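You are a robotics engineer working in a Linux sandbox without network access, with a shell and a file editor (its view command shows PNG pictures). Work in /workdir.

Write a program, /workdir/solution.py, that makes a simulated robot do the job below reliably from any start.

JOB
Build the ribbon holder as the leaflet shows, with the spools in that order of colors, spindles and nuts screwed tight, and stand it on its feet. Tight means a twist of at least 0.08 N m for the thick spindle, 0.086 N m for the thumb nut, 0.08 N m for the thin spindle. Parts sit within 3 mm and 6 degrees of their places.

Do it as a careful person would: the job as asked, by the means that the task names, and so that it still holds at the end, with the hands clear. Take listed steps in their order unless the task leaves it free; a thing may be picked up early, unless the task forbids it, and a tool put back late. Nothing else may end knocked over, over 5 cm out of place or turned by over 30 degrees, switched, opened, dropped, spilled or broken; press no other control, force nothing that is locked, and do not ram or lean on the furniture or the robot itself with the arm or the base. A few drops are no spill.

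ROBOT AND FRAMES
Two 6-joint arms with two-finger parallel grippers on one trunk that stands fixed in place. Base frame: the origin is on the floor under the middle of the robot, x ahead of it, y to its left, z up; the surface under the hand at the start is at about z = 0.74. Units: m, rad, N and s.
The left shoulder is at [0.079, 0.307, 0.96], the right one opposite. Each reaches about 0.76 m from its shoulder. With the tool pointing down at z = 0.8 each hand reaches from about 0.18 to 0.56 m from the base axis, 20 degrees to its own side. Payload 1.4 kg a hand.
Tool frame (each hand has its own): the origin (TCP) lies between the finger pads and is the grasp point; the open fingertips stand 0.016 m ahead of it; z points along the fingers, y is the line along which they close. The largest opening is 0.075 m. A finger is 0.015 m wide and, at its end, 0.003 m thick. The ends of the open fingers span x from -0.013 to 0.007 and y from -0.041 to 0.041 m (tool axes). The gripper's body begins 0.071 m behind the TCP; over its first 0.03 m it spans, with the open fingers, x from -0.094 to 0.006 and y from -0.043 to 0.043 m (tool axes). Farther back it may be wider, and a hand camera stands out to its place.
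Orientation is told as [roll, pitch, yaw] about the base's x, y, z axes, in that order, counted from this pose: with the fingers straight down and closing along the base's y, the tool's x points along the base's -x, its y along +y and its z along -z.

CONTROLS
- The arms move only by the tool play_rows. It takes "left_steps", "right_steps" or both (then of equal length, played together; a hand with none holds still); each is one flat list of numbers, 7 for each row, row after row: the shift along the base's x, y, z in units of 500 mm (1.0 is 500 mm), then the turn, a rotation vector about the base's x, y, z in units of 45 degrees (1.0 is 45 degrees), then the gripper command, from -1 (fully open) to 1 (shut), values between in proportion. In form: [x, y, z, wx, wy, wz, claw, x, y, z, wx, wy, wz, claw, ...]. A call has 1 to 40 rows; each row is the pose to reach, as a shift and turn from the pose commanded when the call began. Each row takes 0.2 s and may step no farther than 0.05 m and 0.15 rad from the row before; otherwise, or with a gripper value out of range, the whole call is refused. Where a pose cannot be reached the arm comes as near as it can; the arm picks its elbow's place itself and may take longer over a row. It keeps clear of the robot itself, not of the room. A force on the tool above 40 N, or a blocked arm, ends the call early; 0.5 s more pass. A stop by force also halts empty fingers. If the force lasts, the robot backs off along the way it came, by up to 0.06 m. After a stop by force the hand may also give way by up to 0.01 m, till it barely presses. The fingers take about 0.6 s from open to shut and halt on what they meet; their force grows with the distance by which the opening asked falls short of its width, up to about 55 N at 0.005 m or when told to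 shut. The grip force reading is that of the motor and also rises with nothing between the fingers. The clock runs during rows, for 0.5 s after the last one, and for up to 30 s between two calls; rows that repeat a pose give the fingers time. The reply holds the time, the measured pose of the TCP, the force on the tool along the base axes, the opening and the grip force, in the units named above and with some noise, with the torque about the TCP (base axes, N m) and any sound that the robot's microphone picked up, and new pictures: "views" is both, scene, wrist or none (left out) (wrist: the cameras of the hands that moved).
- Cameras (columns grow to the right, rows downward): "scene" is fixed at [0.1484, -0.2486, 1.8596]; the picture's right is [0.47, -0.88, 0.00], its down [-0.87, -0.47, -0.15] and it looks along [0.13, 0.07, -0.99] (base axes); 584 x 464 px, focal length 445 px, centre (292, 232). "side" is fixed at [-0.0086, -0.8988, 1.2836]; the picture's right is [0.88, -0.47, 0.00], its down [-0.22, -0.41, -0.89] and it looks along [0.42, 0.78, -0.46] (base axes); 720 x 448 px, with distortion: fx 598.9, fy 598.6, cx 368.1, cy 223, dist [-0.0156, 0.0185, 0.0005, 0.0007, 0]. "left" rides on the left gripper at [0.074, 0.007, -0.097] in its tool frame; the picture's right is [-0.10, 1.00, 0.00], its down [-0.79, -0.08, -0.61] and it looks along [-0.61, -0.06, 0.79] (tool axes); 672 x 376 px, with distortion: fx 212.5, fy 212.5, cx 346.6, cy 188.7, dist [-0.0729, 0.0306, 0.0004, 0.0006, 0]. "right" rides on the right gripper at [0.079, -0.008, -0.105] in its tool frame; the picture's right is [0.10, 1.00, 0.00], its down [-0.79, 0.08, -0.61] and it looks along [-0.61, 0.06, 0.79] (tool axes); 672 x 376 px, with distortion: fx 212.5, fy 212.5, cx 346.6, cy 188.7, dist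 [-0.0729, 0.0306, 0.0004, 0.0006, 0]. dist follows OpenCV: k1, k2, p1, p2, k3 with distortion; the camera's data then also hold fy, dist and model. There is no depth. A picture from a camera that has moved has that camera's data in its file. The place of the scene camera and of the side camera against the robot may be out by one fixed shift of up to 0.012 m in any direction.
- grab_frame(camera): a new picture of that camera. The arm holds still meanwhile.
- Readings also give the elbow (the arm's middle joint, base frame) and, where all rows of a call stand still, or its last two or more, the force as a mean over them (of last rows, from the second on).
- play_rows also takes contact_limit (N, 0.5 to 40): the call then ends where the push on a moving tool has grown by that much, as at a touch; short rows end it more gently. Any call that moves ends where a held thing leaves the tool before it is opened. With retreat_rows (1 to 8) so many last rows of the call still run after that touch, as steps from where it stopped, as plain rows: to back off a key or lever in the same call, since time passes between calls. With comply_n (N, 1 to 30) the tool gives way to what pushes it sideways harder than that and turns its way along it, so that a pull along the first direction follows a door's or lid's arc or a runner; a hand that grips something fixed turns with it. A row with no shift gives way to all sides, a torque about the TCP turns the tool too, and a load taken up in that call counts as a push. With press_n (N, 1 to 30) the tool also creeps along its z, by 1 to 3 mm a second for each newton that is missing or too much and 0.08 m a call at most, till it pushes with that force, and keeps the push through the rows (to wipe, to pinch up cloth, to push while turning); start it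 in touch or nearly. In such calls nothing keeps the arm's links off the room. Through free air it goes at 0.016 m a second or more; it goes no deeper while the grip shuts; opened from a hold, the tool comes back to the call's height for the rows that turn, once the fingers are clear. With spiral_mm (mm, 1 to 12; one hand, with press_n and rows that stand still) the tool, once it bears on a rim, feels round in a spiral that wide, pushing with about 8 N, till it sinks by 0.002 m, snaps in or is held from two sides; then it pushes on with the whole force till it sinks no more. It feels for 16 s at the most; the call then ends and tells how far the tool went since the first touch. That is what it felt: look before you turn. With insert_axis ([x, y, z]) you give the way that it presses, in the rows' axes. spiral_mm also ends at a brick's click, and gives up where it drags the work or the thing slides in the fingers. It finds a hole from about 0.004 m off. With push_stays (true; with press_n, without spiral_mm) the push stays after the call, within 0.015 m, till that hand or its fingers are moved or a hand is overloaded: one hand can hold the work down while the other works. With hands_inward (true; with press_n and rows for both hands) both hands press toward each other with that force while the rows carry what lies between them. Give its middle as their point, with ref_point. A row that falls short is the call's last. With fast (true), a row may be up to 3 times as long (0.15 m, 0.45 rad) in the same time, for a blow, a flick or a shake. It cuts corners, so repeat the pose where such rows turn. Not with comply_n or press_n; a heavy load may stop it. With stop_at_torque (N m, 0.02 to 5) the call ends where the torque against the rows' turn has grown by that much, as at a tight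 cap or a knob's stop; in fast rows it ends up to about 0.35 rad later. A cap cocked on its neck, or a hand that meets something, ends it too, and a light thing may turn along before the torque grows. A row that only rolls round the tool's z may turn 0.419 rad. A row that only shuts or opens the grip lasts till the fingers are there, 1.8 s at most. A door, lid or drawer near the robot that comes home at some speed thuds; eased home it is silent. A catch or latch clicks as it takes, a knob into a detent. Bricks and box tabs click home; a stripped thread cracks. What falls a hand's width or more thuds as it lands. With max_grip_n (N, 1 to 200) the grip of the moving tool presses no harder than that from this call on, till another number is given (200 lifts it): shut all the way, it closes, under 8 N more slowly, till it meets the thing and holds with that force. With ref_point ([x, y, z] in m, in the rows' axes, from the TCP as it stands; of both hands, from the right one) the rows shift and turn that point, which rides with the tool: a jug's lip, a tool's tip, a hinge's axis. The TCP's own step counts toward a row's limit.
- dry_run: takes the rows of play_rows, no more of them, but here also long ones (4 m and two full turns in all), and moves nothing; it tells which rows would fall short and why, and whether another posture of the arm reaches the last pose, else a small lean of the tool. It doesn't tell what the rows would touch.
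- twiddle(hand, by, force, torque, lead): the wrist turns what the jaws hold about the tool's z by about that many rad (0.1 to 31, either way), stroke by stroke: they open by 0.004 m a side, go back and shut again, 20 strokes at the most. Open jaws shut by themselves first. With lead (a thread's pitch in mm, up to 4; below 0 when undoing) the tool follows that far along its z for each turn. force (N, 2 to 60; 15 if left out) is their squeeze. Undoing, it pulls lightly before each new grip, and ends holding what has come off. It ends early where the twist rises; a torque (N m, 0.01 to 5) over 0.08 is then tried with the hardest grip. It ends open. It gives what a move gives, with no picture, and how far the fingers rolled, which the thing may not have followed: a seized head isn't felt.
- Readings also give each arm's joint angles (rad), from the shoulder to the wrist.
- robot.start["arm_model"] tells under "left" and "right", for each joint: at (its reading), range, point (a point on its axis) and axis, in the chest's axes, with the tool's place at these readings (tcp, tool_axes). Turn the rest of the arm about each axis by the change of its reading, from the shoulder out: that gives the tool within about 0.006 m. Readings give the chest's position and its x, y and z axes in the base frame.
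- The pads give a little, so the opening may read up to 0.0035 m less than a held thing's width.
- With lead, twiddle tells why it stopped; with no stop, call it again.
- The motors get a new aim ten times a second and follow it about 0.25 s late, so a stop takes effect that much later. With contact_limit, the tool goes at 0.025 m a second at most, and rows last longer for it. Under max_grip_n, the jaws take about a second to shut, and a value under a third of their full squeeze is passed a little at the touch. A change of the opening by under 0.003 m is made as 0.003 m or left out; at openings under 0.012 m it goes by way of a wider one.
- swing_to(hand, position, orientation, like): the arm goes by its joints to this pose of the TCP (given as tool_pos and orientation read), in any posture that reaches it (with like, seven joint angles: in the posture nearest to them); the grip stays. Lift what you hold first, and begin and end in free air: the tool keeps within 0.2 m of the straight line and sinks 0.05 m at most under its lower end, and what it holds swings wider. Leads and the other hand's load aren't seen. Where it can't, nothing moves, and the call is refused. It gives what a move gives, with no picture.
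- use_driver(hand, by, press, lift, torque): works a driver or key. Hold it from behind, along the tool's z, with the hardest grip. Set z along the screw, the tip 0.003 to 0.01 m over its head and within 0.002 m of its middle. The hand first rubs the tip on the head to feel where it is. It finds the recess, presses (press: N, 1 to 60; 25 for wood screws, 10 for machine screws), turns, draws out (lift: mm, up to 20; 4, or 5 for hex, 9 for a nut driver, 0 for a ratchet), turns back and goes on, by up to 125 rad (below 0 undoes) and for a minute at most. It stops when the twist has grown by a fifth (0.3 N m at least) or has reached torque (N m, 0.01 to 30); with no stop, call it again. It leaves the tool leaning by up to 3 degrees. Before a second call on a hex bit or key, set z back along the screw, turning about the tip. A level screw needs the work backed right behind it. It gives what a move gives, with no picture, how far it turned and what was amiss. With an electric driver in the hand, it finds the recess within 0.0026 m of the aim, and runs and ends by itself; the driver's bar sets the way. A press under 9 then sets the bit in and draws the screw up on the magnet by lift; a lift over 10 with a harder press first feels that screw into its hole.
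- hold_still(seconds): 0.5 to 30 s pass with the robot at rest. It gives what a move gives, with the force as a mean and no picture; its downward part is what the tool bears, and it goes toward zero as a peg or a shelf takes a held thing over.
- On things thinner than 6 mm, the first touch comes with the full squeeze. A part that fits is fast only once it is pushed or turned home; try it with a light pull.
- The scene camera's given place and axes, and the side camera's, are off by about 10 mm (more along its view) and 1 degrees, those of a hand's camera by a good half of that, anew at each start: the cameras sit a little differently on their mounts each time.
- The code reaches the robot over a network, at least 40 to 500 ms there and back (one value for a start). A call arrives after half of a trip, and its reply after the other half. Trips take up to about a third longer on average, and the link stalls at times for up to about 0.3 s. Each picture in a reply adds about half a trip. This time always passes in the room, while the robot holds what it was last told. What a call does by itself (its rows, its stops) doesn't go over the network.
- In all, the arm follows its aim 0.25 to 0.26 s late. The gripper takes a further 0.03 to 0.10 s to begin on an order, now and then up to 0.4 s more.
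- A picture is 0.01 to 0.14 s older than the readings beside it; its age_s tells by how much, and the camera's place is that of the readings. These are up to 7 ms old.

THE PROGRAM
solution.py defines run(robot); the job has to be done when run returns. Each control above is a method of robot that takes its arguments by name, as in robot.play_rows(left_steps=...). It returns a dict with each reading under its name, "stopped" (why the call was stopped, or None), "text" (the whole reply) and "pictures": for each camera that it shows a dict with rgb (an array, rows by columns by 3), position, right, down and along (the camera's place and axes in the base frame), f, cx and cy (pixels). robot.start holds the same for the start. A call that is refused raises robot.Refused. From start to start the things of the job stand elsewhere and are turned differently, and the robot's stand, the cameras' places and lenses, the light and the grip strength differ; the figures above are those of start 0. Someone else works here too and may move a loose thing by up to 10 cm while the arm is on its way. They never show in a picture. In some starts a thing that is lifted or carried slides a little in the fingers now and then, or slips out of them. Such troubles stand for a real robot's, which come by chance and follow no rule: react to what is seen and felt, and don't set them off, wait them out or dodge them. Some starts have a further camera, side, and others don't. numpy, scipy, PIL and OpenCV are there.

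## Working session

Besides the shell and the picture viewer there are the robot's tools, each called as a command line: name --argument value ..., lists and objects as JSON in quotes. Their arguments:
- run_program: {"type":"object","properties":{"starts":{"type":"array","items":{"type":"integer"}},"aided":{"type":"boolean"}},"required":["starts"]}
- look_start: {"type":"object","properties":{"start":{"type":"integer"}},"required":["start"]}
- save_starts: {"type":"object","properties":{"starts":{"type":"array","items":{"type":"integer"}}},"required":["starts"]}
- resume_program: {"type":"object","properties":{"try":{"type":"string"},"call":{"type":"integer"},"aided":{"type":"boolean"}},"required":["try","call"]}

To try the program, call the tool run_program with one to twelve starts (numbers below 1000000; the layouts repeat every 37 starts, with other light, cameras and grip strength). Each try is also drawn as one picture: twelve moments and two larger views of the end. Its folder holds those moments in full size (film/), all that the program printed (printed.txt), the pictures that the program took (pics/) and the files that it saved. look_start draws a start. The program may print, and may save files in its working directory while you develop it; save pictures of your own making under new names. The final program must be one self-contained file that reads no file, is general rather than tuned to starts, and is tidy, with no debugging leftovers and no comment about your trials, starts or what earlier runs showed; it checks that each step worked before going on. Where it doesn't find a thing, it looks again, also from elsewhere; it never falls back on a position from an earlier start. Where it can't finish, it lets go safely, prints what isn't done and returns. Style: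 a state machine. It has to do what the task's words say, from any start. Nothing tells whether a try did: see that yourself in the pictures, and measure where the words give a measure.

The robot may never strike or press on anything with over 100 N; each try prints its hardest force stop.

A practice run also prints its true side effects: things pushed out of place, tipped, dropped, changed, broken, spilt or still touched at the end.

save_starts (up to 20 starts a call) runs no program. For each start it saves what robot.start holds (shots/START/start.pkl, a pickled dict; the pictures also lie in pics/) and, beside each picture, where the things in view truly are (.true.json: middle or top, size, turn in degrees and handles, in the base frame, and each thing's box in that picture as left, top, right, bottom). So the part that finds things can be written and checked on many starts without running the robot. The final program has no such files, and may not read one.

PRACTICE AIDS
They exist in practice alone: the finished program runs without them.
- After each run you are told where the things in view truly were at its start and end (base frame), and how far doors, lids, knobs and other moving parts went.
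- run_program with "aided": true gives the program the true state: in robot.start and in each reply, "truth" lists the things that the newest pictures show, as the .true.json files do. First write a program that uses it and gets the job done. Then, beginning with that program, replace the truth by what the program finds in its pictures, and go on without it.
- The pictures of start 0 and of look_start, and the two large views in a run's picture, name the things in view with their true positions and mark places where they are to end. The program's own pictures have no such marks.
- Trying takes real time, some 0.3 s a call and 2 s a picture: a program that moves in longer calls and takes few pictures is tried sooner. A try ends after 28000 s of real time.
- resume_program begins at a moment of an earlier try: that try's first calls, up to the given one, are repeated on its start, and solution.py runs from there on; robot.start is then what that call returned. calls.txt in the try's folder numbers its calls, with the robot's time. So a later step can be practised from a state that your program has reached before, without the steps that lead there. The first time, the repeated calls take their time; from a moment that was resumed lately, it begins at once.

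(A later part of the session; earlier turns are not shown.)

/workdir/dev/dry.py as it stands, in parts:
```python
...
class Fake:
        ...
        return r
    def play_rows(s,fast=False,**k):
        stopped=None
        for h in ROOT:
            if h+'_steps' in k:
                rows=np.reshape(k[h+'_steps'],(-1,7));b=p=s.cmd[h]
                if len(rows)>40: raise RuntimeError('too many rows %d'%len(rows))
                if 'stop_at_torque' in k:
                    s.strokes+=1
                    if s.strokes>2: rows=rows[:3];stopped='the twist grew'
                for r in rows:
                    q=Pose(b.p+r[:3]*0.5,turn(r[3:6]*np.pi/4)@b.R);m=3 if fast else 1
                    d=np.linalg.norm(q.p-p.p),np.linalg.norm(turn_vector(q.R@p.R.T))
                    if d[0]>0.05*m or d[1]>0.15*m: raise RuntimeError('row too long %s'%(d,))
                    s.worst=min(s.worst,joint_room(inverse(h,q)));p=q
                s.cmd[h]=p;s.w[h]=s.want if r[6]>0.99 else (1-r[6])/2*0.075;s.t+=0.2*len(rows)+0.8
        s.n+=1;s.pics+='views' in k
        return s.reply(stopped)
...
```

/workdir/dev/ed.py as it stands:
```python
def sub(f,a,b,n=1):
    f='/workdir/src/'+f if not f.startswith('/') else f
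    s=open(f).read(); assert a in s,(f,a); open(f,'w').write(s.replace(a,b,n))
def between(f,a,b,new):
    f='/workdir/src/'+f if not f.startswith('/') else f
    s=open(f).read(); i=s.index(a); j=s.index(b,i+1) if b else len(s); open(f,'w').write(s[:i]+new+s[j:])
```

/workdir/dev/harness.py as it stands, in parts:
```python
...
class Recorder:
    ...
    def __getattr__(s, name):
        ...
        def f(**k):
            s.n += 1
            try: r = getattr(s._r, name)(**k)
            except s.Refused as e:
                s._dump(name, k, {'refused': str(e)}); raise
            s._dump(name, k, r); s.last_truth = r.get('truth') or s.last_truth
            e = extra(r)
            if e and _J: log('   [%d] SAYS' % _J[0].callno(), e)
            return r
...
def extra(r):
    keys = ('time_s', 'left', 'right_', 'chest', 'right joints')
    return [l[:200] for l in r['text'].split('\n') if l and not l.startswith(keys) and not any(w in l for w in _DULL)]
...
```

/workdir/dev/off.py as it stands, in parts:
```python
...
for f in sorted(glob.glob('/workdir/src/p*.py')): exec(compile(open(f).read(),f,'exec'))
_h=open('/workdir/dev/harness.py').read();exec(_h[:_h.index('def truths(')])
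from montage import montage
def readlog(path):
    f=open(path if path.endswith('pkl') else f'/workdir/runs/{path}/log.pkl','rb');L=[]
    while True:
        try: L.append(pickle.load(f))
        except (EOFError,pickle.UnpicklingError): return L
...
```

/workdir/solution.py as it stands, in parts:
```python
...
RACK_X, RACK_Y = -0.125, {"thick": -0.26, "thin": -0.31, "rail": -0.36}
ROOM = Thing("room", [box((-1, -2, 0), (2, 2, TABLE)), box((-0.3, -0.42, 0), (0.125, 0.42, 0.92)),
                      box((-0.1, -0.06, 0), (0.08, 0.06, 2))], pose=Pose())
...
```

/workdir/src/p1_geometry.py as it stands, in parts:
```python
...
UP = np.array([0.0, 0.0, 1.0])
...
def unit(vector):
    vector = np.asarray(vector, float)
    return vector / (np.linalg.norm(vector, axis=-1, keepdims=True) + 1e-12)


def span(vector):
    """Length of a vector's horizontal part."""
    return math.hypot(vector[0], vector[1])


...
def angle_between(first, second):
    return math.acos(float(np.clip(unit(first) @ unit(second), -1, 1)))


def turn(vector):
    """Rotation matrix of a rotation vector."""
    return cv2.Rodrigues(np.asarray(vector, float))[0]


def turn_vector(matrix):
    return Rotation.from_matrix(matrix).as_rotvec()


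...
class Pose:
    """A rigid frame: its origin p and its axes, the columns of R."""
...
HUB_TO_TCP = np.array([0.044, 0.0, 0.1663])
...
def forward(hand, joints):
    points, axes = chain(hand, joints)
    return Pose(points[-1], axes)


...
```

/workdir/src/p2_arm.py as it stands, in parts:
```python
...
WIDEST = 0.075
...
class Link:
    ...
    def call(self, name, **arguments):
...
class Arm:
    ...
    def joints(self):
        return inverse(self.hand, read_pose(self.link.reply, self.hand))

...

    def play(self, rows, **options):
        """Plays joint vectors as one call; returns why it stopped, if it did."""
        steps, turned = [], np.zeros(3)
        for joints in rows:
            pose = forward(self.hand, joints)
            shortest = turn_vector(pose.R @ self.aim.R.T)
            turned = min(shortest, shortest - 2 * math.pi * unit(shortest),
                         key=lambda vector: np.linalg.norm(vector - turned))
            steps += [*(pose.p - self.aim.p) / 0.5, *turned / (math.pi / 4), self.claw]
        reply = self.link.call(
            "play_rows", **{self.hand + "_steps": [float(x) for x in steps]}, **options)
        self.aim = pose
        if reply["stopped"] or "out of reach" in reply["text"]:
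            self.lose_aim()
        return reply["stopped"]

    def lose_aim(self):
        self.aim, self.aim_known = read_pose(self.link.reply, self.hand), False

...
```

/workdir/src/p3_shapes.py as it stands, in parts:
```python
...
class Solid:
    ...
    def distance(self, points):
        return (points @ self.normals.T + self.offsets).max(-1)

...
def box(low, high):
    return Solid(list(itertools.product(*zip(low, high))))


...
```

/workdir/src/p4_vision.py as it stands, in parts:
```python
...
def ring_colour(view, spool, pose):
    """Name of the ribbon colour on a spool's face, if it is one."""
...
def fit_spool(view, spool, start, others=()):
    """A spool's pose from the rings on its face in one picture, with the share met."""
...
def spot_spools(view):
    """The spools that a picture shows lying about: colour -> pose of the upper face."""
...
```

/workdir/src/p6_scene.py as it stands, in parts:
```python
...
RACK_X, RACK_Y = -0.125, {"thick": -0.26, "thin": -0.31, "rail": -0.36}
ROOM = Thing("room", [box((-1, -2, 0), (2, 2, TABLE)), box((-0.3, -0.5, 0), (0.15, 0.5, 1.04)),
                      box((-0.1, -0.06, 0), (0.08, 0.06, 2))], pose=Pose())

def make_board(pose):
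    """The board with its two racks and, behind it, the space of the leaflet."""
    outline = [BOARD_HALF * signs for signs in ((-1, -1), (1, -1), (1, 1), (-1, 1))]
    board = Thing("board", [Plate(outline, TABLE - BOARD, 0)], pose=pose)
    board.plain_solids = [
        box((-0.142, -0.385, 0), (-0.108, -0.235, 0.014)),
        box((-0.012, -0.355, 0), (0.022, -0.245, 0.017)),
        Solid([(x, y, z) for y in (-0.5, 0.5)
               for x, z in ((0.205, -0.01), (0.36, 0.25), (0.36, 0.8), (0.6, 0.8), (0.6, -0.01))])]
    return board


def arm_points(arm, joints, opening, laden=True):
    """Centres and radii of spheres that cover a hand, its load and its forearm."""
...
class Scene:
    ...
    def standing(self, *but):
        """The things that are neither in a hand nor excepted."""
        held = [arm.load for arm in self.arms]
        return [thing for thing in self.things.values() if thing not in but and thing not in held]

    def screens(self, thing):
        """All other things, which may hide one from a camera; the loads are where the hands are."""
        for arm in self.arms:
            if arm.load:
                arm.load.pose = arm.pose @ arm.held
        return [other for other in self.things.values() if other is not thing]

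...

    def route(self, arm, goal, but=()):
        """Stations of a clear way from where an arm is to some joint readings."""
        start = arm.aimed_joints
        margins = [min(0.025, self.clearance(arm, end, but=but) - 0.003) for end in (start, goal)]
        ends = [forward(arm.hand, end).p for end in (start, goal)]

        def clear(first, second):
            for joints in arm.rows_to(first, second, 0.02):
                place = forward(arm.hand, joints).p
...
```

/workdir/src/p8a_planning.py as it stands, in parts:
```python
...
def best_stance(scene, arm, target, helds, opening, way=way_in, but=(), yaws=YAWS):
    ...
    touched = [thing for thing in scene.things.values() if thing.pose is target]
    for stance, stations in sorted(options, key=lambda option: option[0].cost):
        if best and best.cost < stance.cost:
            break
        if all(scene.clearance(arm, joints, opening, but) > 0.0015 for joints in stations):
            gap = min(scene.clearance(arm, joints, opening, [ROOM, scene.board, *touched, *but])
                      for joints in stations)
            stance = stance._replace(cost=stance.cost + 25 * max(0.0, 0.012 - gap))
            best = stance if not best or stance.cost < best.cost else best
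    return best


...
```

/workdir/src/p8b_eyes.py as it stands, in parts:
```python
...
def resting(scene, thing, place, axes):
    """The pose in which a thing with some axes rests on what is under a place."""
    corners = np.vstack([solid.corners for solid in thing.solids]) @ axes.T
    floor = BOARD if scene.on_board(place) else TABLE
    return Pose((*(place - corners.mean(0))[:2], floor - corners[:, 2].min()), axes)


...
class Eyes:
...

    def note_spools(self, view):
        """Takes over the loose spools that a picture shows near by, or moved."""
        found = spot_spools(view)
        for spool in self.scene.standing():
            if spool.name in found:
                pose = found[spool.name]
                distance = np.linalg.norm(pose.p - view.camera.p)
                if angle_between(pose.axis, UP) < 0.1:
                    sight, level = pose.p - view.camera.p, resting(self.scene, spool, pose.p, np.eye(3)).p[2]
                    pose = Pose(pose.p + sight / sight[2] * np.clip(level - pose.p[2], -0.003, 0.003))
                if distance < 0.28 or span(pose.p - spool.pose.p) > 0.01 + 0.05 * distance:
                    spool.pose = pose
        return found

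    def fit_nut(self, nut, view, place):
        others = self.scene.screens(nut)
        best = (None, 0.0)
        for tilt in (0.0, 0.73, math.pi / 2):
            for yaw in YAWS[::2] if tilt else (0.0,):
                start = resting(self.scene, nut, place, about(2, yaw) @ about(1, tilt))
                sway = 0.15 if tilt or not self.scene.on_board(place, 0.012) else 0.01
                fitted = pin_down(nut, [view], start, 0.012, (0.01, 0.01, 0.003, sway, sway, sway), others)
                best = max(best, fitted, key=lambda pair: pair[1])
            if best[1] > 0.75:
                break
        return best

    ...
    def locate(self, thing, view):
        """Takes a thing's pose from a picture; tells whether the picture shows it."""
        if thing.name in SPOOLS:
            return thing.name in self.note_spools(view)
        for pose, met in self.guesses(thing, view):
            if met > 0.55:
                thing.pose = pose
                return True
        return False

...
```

View /tmp/a.png

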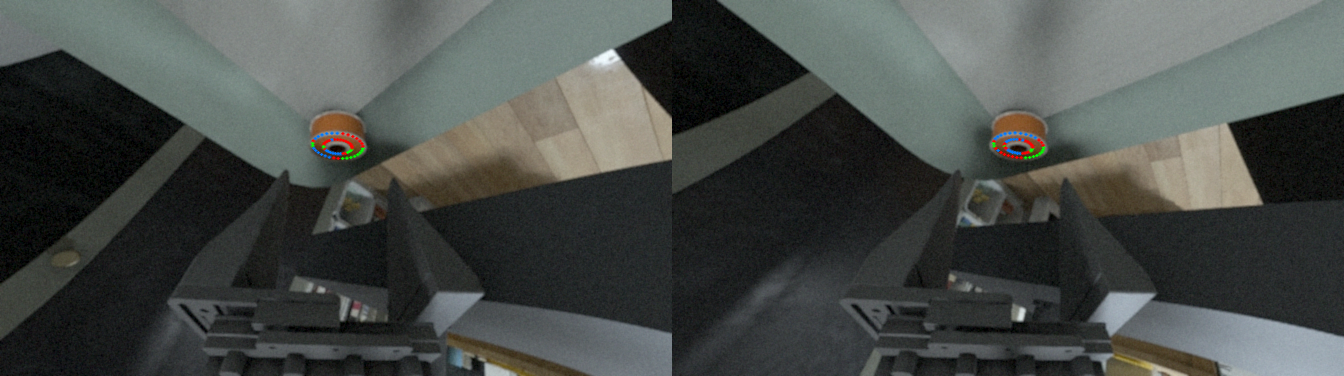

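```bash
cd /workdir/dev; python3 - <<'E'
from ed import *
sub('p6_scene.py','box((-0.3, -0.5, 0), (0.15, 0.5, 1.04))','box((-0.3, -0.42, 0), (0.125, 0.42, 0.92))')
sub('p6_scene.py','''

def make_board(''','''
# Within this space the robot may refuse a pose, to keep clear of itself.
NEAR_BODY = box((-0.3, -0.55, 0), (0.17, 0.55, 1.04))


def make_board(''')
between('p2_arm.py','    def play(','    def lose_aim(','''    def steps(self, poses):
        """The rows, as the robot takes them, that lead through some readings of the pose."""
        steps, turned = [], np.zeros(3)
        for pose in poses:
            shortest = turn_vector(pose.R @ self.aim.R.T)
            turned = min(shortest, shortest - 2 * math.pi * unit(shortest),
                         key=lambda vector: np.linalg.norm(vector - turned))
            steps += [*(pose.p - self.aim.p) / 0.5, *turned / (math.pi / 4), self.claw]
        return {self.hand + "_steps": [float(step) for step in steps]}

    def play(self, rows, **options):
        """Plays joint vectors as one call; returns why it stopped, if it did."""
        poses = [forward(self.hand, joints) for joints in rows]
        reply = self.link.call("play_rows", **self.steps(poses), **options)
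        self.aim = poses[-1]
        if reply["stopped"] or "out of reach" in reply["text"]:
            self.lose_aim()
        return reply["stopped"]

    def is_allowed(self, joints):
        """Asks the robot whether it would take a posture that is near its own body."""
        halfway = forward(self.hand, (0.5 * joints[0], 0.5, 1.5, 1.14, 0, joints[5] / 2))
        steps = self.steps([halfway, forward(self.hand, joints)])
        return "last pose" not in self.link.call("dry_run", **steps)["text"]

''')
sub('p6_scene.py','''    def route(self''','''    def allows(self, arm, joints):
        points, radii = arm_points(arm, joints, WIDEST, False)
        return (NEAR_BODY.distance(points) > radii).all() or arm.is_allowed(joints)

    def route(self''')
sub('p8a_planning.py','''            best = stance if not best or stance.cost < best.cost else best
''','''            if (not best or stance.cost < best.cost) and all(
                    scene.allows(arm, joints) for joints in (stations[0], stations[-1])):
                best = stance
''')
between('p8b_eyes.py','    def note_spools(','    def fit_nut(','''    def note_spool(self, spool, pose, view):
        """Takes over a spool's pose; one that is about level lies flat on what is under it."""
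        if angle_between(pose.axis, UP) < 0.1:
            sight, level = pose.p - view.camera.p, resting(self.scene, spool, pose.p, np.eye(3)).p[2]
            pose = Pose(pose.p + sight / sight[2] * np.clip(level - pose.p[2], -0.003, 0.003))
        spool.pose = pose

    def locate_spool(self, spool, view):
        """Looks for a spool where it was and, if it isn't there, for all of them anywhere."""
        pose, met = fit_spool(view, spool, spool.pose, self.scene.screens(spool))
        if met > 0.8 and ring_colour(view, spool, pose) == spool.name:
            self.note_spool(spool, pose, view)
            return True
        found = spot_spools(view)
        for other in self.scene.standing():
            if other.name in found:
                pose = found[other.name]
                doubt = 0.01 + 0.05 * np.linalg.norm(pose.p - view.camera.p)
                if other is spool or span(pose.p - other.pose.p) > doubt:
                    self.note_spool(other, pose, view)
        return spool.name in found

''')
sub('p8b_eyes.py','return thing.name in self.note_spools(view)','return self.locate_spool(thing, view)')
sub('/workdir/dev/dry.py','''    def play_rows(s,''','''    def dry_run(s,**k):
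        h=list(k)[0].split('_')[0];r=np.reshape(k[h+'_steps'],(-1,7))[-1];b=s.cmd[h];q=Pose(b.p+r[:3]*0.5,turn(r[3:6]*np.pi/4)@b.R);hub=q(-HUB_TO_TCP);cam=q((0.083,0,-0.1));s.n+=1
        return dict(text='last pose' if hub[0]<np.interp(hub[2],(0.97,1.0),(0.228,0.205)) or (cam[0]<0.14 and cam[2]>0.9) else '')
    def play_rows(s,''')
sub('/workdir/dev/harness.py',"            e = extra(r)\n","            e = extra(r) if name != 'dry_run' else None\n")
E
python3 - <<'E'
from off import *
L=readlog('028_start0'); print(L[-1][2].keys())
E
(python3 dry.py 0 4 6 7 20 22 > /tmp/d1 &  python3 dry.py 24 27 31 32 55 8 > /tmp/d2; wait); cat /tmp/d1 /tmp/d2
```

```text
dict_keys(['stopped', 'text', 'every row is in reach', 'pictures'])
0 t 872 calls 354 pics 55 cpu 16 room -0.00  drag(0.40,-0.19) LLLLRLL lead(0.52,-0.08,-107)  FAIL lay_on ['plain panel'] Trouble('the holder is not to be seen from the left')
4 t 1070 calls 441 pics 63 cpu 24 room -0.00 R drag(0.36,-0.10) LLLLLLLLLLLL lead(0.47,0.02,-93)  FAIL lay_on ['plain panel'] Trouble('there is no clear way for the right arm')
6 t 574 calls 342 pics 37 cpu 13 room 0.07 R drag(0.33,-0.09) LLRLL FAIL take_part ['blue'] Trouble('neither hand can get at the blue')
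7 t 312 calls 137 pics 24 cpu 3 room 0.07  drag(0.35,-0.09)  FAIL take_part ['orange'] Trouble('neither hand can get at the orange')
20 t 452 calls 213 pics 31 cpu 8 room 0.07 R drag(0.34,-0.09) LL FAIL take_part ['teal'] Trouble('neither hand can get at the teal')
22 t 447 calls 283 pics 30 cpu 8 room 0.06  drag(0.35,-0.09) LLR FAIL take_part ['teal'] Trouble('neither hand can get at the teal')
24 t 475 calls 276 pics 31 cpu 9 room -0.00  drag(0.26,-0.03) LLLL FAIL take_part ['teal'] Trouble('there is no clear way for the right arm')
27 t 579 calls 259 pics 38 cpu 10 room -0.03 LLLL FAIL take_part ['red'] Trouble('neither hand can get at the red')
31 t 1072 calls 507 pics 64 cpu 26 room 0.00 LR drag(0.29,-0.04) LLLLLLLLLLLL lead(0.39,0.11,-83)  FAIL lay_on ['plain panel'] Trouble('there is no clear way for the right arm')
32 t 333 calls 161 pics 25 cpu 5 room -0.00  FAIL take_part ['teal'] Trouble('neither hand can get at the teal')
55 t 1058 calls 464 pics 63 cpu 24 room 0.07  drag(0.29,-0.05) LLLLLLLLLLLLLL lead(0.41,0.12,-85)  FAIL lay_on ['plain panel'] Trouble('there is no clear way for the right arm')
8 t 530 calls 206 pics 33 cpu 10 room -0.00 R drag(0.39,-0.07) LLLL FAIL take_part ['teal'] Trouble('neither hand can get at the teal')
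```

```bash
cd /workdir; ls; wc -l src/*.py dev/*.py; cat src/p1_geometry.py src/p2_arm.py
```

```text
__pycache__
dev
pics
runs
shots
solution.py
src
start0
   205 src/p1_geometry.py
   217 src/p2_arm.py
   206 src/p3_shapes.py
   305 src/p4_vision.py
    97 src/p5_calibration.py
   148 src/p6_scene.py
   122 src/p7_survey.py
   162 src/p8a_planning.py
   173 src/p8b_eyes.py
   238 src/p8c_hands.py
   298 src/p9_job.py
    16 dev/a.py
    23 dev/an1.py
    43 dev/an2.py
    35 dev/an3.py
    32 dev/an4.py
    21 dev/an5.py
    14 dev/an6.py
    55 dev/ba.py
    36 dev/base0.py
    53 dev/base1.py
    14 dev/cam.py
     7 dev/conv.py
    75 dev/dry.py
     0 dev/dry_more.py
    21 dev/e1.py
    31 dev/e2.py
    25 dev/e3.py
    19 dev/e4.py
    29 dev/e5.py
     6 dev/ed.py
   119 dev/harness.py
    37 dev/kin0.py
    16 dev/lay.py
    19 dev/montage.py
    44 dev/off.py
    49 dev/ring0.py
    12 dev/t.py
    13 dev/x1.py
    10 dev/x2.py
     5 dev/x3.py
    26 dev/x4.py
    14 dev/x5.py
    18 dev/x6.py
     3 dev/y1.py
    17 dev/y2.py
    11 dev/y3.py
  3139 total
"""Builds the ribbon holder of the leaflet with two arms and their hand cameras.

The arms' readings are some degrees off, so the program first calibrates each
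arm from its own pictures of the spools. Every part is then located again
just before it is handled, measured in the fingers, and checked once it is in
place. The steps of the job are the states of the machine in class Job.
"""

import collections
import functools
import heapq
import itertools
import math

import cv2
import numpy as np
from scipy.spatial import ConvexHull
from scipy.spatial.distance import cdist
from scipy.spatial.transform import Rotation

# ---------------------------------------------------------------------------
# Geometry
# ---------------------------------------------------------------------------

UP = np.array([0.0, 0.0, 1.0])
TOOL_DOWN = np.diag([-1.0, 1.0, -1.0])


class Trouble(Exception):
    """A step did not come out as it should."""


def unit(vector):
    vector = np.asarray(vector, float)
    return vector / (np.linalg.norm(vector, axis=-1, keepdims=True) + 1e-12)


def span(vector):
    """Length of a vector's horizontal part."""
    return math.hypot(vector[0], vector[1])


def wrap(angle):
    return (angle + math.pi) % (2 * math.pi) - math.pi


def heading(angle):
    return np.array([math.cos(angle), math.sin(angle), 0.0])


def bearing(vector):
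    return math.atan2(vector[1], vector[0])


def angle_between(first, second):
    return math.acos(float(np.clip(unit(first) @ unit(second), -1, 1)))


def turn(vector):
    """Rotation matrix of a rotation vector."""
    return cv2.Rodrigues(np.asarray(vector, float))[0]


def turn_vector(matrix):
    return Rotation.from_matrix(matrix).as_rotvec()


def turn_between(first, second):
    """The least rotation that takes one direction to another."""
    return turn(unit(np.cross(first, second)) * angle_between(first, second))


def about(axis, angles):
    """Rotation matrices about a coordinate axis, for an array of angles."""
    angles = np.asarray(angles, float)
    i, j = (axis + 1) % 3, (axis + 2) % 3
    out = np.zeros(angles.shape + (3, 3))
    out[..., axis, axis] = 1
    out[..., i, i] = out[..., j, j] = np.cos(angles)
    out[..., j, i] = np.sin(angles)
    out[..., i, j] = -out[..., j, i]
    return out


class Pose:
    """A rigid frame: its origin p and its axes, the columns of R."""

    def __init__(self, p=(0, 0, 0), R=None):
        self.p = np.array(p, float)
        self.R = np.eye(3) if R is None else np.array(R, float)

    def __call__(self, points):
        return np.asarray(points, float) @ self.R.T + self.p

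    def __matmul__(self, other):
        return Pose(self(other.p), self.R @ other.R)

    def inverse(self):
        return Pose(-self.R.T @ self.p, self.R.T)

    def shifted(self, shift):
        return Pose(self.p + shift, self.R)

    def turned(self, rotation, centre=None):
        centre = self.p if centre is None else centre
        return Pose(centre + rotation @ (self.p - centre), rotation @ self.R)

    def backed(self, distance):
        return self.shifted(-distance * self.axis)

    def toward(self, other, part):
        rotation = turn(part * turn_vector(other.R @ self.R.T))
        return Pose(self.p + part * (other.p - self.p), rotation @ self.R)

    @property
    def axis(self):
        return self.R[:, 2]

    @property
    def yaw(self):
        return bearing(self.R[:, 0])


# ---------------------------------------------------------------------------
# Kinematics. Joints: base, shoulder, elbow, wrist pitch, wrist yaw, roll.
# ---------------------------------------------------------------------------

ROOT = {"left": np.array([0.06, 0.3, 0.96]), "right": np.array([0.06, -0.3, 0.96])}
SHOULDER_OUT, UPPER_ARM, WRIST_LINK = 0.02, 0.264, 0.074
FOREARM, FOREARM_BEND = math.hypot(0.245, 0.06), math.atan2(0.06, 0.245)
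HUB_TO_TCP = np.array([0.044, 0.0, 0.1663])
LOWEST_JOINTS = np.array([-2.2, -1.0, 0.55, -1.48, -1.48, -2.0])
HIGHEST_JOINTS = np.array([2.2, 2.0, 2.7, 1.48, 1.48, 2.0])


def chain(hand, joints):
    """Shoulder, elbow, wrist, hub and TCP, and the tool's axes, for joint vectors."""
    base, shoulder, elbow, wrist, yaw, roll = np.moveaxis(np.asarray(joints, float), -1, 0)
    plane = about(2, base)
    pitch = shoulder + elbow + wrist
    points = [ROOT[hand] + SHOULDER_OUT * plane[..., 0]]
    for length, slope in ((UPPER_ARM, shoulder),
                          (FOREARM, shoulder + elbow - FOREARM_BEND), (WRIST_LINK, pitch)):
        points.append(points[-1] + length * (plane @ about(1, slope))[..., 2])
    axes = plane @ about(1, pitch - math.pi) @ about(0, -yaw) @ TOOL_DOWN @ about(2, roll)
    points.append(points[-1] + axes @ HUB_TO_TCP)
    return points, axes


def forward(hand, joints):
    points, axes = chain(hand, joints)
    return Pose(points[-1], axes)


def inverse(hand, pose):
    """Joint vector for a tool pose; beyond reach the elbow comes out straight."""
    x, y, z = pose.p - pose.R @ HUB_TO_TCP - ROOT[hand]
    base = math.atan2(y, x)
    axes = about(2, -base) @ pose.R
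    yaw = -math.asin(min(1.0, max(-1.0, axes[1, 2])))
    pitch = math.atan2(-axes[0, 2], -axes[2, 2]) + math.pi
    rest = (about(1, pitch - math.pi) @ about(0, -yaw) @ TOOL_DOWN).T @ axes
    out = math.hypot(x, y) - SHOULDER_OUT - WRIST_LINK * math.sin(pitch)
    up = z - WRIST_LINK * math.cos(pitch)
    cosine = (out * out + up * up - UPPER_ARM ** 2 - FOREARM ** 2) / (2 * UPPER_ARM * FOREARM)
    bend = math.acos(min(1.0, max(-1.0, cosine)))
    shoulder = math.atan2(out, up) - math.atan2(
        FOREARM * math.sin(bend), UPPER_ARM + FOREARM * math.cos(bend))
    elbow = bend + FOREARM_BEND
    return np.array([base, shoulder, elbow, pitch - shoulder - elbow, yaw,
                     math.atan2(rest[1, 0], rest[0, 0])])


def joint_room(joints):
    """How far the joint nearest to an end of its working range is from it."""
    return float(np.min(np.minimum(joints - LOWEST_JOINTS, HIGHEST_JOINTS - joints)))


def gravity_load(joints):
    """Rough torque of the arm's own weight on each joint."""
    points, axes = chain("right", joints)
    plane = about(2, joints[..., 0])
    yaw_axis = (plane @ about(1, joints[..., 1:4].sum(-1)))[..., 0]
    masses = [(mass, (near + far) / 2)
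              for mass, near, far in zip((1.2, 1.0, 0.65), points, points[1:])]
    masses.append((0.9, points[3] + 0.035 * axes[..., 2]))
    load = np.zeros(joints.shape)
    for joint, axis in enumerate((plane[..., 1],) * 3 + (yaw_axis,), 1):
        for mass, centre in masses[joint - 1:]:
            lever = centre - points[joint - 1]
            load[..., joint] += 9.81 * mass * (
                lever[..., 0] * axis[..., 1] - lever[..., 1] * axis[..., 0])
    return load


def joint_errors(errors, joints):
    """True minus read joint angles: an offset, sag under load, and play."""
    offset, sag, play = errors
    load = gravity_load(joints + offset)
    return offset + sag * load + play * np.tanh(load / 0.1)


def read_pose(reply, hand):
    axes = Rotation.from_euler("xyz", reply[hand + "_orientation"]).as_matrix() @ TOOL_DOWN
    return Pose(reply[hand + "_tool_pos"], axes)

# ---------------------------------------------------------------------------
# Arms
# ---------------------------------------------------------------------------

WIDEST = 0.075
# Per joint: the size of a shake that frees it, and how far it trails a steady motion.
FRICTION = np.array([0.007, 0.028, -0.018, 0.016, 0.012, 0.012])
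LAG = np.array([0.005, 0.023, 0.014, 0.011, 0.01, 0.01])
RESTING = np.array([0.0, 0.0, 1.5, 1.3, 0.0, 0.0])


class Link:
    """The robot, with its newest readings."""

    def __init__(self, robot):
        self.robot = robot
        self.reply = robot.start

    def call(self, name, **arguments):
        try:
            reply = getattr(self.robot, name)(**arguments)
        except self.robot.Refused as refusal:
            raise Trouble(f"{name} was refused: {refusal}") from refusal
        if "left_tool_pos" in reply:
            self.reply = reply
        return reply


class Arm:
    """One arm: its calibration, and moves to true poses.

    Rows count from the pose last commanded, which the readings don't give;
    `aim` is the running estimate of it. Friction holds the joints short of
    the aim, so exact moves end in a fading shake that frees them.
    """

    def __init__(self, link, hand):
        self.link, self.hand = link, hand
        self.aim = read_pose(link.reply, hand)
        self.aim_known = False
        self.claw = -1.0
        self.errors = np.zeros((3, 6))
        picture = link.reply["pictures"][hand]
        axes = np.column_stack([picture["right"], picture["down"], picture["along"]])
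        camera = Pose(picture["position"], Rotation.from_matrix(axes).as_matrix())
        self.given_mount = self.mount = self.aim.inverse() @ camera
        self.load = self.held = None

    def reading(self, name):
        return np.array(self.link.reply[f"{self.hand}_{name}"])

    @property
    def opening(self):
        return float(self.reading("gripper_width"))

    @property
    def joints(self):
        return inverse(self.hand, read_pose(self.link.reply, self.hand))

    @property
    def aimed_joints(self):
        return inverse(self.hand, self.aim)

    @property
    def pose(self):
        return self.true_pose(self.joints)

    def true_pose(self, joints):
        return forward(self.hand, joints + joint_errors(self.errors, joints))

    def solve(self, pose):
        """The joint readings at which the tool truly has this pose."""
        true = inverse(self.hand, pose)
        joints = true - self.errors[0]
        for _ in range(2):
            joints = true - joint_errors(self.errors, joints)
        return joints

    def steps(self, poses):
        """The rows, as the robot takes them, that lead through some readings of the pose."""
        steps, turned = [], np.zeros(3)
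        for pose in poses:
            shortest = turn_vector(pose.R @ self.aim.R.T)
            turned = min(shortest, shortest - 2 * math.pi * unit(shortest),
                         key=lambda vector: np.linalg.norm(vector - turned))
            steps += [*(pose.p - self.aim.p) / 0.5, *turned / (math.pi / 4), self.claw]
        return {self.hand + "_steps": [float(step) for step in steps]}

    def play(self, rows, **options):
        """Plays joint vectors as one call; returns why it stopped, if it did."""
        poses = [forward(self.hand, joints) for joints in rows]
        reply = self.link.call("play_rows", **self.steps(poses), **options)
        self.aim = poses[-1]
        if reply["stopped"] or "out of reach" in reply["text"]:
            self.lose_aim()
        return reply["stopped"]

    def is_allowed(self, joints):
        """Asks the robot whether it would take a posture that is near its own body."""
        halfway = forward(self.hand, (0.5 * joints[0], 0.5, 1.5, 1.14, 0, joints[5] / 2))
        steps = self.steps([halfway, forward(self.hand, joints)])
        return "last pose" not in self.link.call("dry_run", **steps)["text"]

    def lose_aim(self):
        self.aim, self.aim_known = read_pose(self.link.reply, self.hand), False

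    def playable(self, rows, step=0.048):
        """Whether each row is near enough to the one before it."""
        points, axes = chain(self.hand, rows)
        moved = np.linalg.norm(np.diff(points[-1], axis=0), axis=1)
        traces = np.einsum("nij,nij->n", axes[1:], axes[:-1])
        return moved.max() < step and traces.min() > 1 + 2 * math.cos(0.145)

    def rows_to(self, start, goal, step=0.04):
        """Joint vectors from start to goal, spaced within the limits of a row."""
        for count in itertools.count(1):
            rows = np.linspace(start, goal, count + 1)
            if self.playable(rows, step):
                return list(rows[1:])

    def follow(self, stations, step=0.04):
        """Goes through free air by way of these joint vectors."""
        rows = []
        for start, goal in zip([self.aimed_joints, *stations], stations):
            rows += self.rows_to(start, goal, step)
        for first in range(0, len(rows), 22):
            stopped = self.play(rows[first:first + 22])
            if stopped:
                raise Trouble(f"the {self.hand} arm was stopped: {stopped}")

    def shake(self, path, fading=10, free=True, **options):
        """Follows joint vectors with a shake that fades out at the last of them.

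        Where the hand ends `free` of contact, its readings correct the aim.
        """
        middles = np.array([self.aimed_joints, *path, *[path[-1]] * (fading + 1)])
        sizes = np.array([0, 1.3, *[2.5] * (len(path) - 1), *np.linspace(2.5, 0.8, fading), 0])
        signs = (-1.0) ** np.arange(len(sizes))
        for most in np.arange(2.5, 0, -0.1):
            rows = middles + np.outer(np.minimum(sizes, most) * signs, FRICTION)
            if self.playable(rows):
                break
        rows = rows[1:]
        for first in range(0, len(rows), 40):
            stopped = self.play(rows[first:first + 40], **options)
            if stopped:
                raise Trouble(f"the {self.hand} arm was stopped: {stopped}")
        if free:
            reached = read_pose(self.link.reply, self.hand)
            trust = np.clip(np.linalg.norm(reached.p - self.aim.p) / 0.005, 0.35, 1.0)
            self.aim = self.aim.toward(reached, trust if self.aim_known else 1.0)
            self.aim_known = True

    def line(self, goal, step):
        """Joint vectors along the straight way from the pose aimed at to another."""
        start = self.true_pose(self.aimed_joints)
        length = max(np.linalg.norm(goal.p - start.p),
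                     0.15 * np.linalg.norm(turn_vector(goal.R @ start.R.T)))
        count = max(1, math.ceil(length / step))
        return [self.solve(start.toward(goal, part / count)) for part in range(1, count + 1)]

    def slide(self, goal, step=0.005, **options):
        """Goes straight to a pose, shaking on the way so as to keep to the line."""
        self.shake(self.line(goal, step), **options)

    def settle(self, goal, within=0.0015):
        """Comes to rest at a pose close by, in free air."""
        for _ in range(3):
            self.slide(goal, 0.01)
            if span(self.pose.p - goal.p) < within:
                return

    def sweep(self, poses, **options):
        """Moves steadily through poses, with each joint led by what it would trail.

        A stop on torque takes its axis from a call's first row, so the way to
        the first pose is then a call of its own.
        """
        rows = np.array([self.solve(pose) for pose in poses])
        led = rows + LAG * np.tanh(np.gradient(rows, axis=0) / 0.002)
        start = self.rows_to(self.aimed_joints, led[0])
        if "stop_at_torque" in options:
            return self.play(start) or self.play([*led[1:], rows[-1]], **options)
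        return self.play([*start, *led[1:], rows[-1]], **options)

    def look(self):
        """The picture of the last call, if it took one, or else a new one."""
        pictures = self.link.reply.get("pictures") or {}
        if self.hand not in pictures:
            pictures = self.link.call("grab_frame", camera=self.hand)["pictures"]
        return View(self, pictures[self.hand])

    def set_opening(self, opening, **options):
        self.claw = float(np.clip(1 - 2 * opening / WIDEST, -1, 1))
        self.play([self.aimed_joints], **options)

    def grip(self, thing, force):
        """Shuts the fingers on a thing and checks that it is between them."""
        self.set_opening(0.0, max_grip_n=force)
        for _ in range(2):
            if self.opening > thing.width + 0.002:
                self.play([self.aimed_joints] * 3)
        if not self.holds(thing):
            raise Trouble(f"the fingers missed the {thing.name}")

    def holds(self, thing):
        return self.claw > 0.99 and thing.width - 0.0045 < self.opening < thing.width + 0.003

    def take_up(self, thing, held):
        self.load, self.held, self.aim_known = thing, held, False

    def let_go(self, room):
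        """Opens the fingers by some room on each side of the load."""
        thing, self.load = self.load, None
        thing.pose, self.aim_known = self.pose @ self.held, False
        self.set_opening(thing.width + 2 * room)
```

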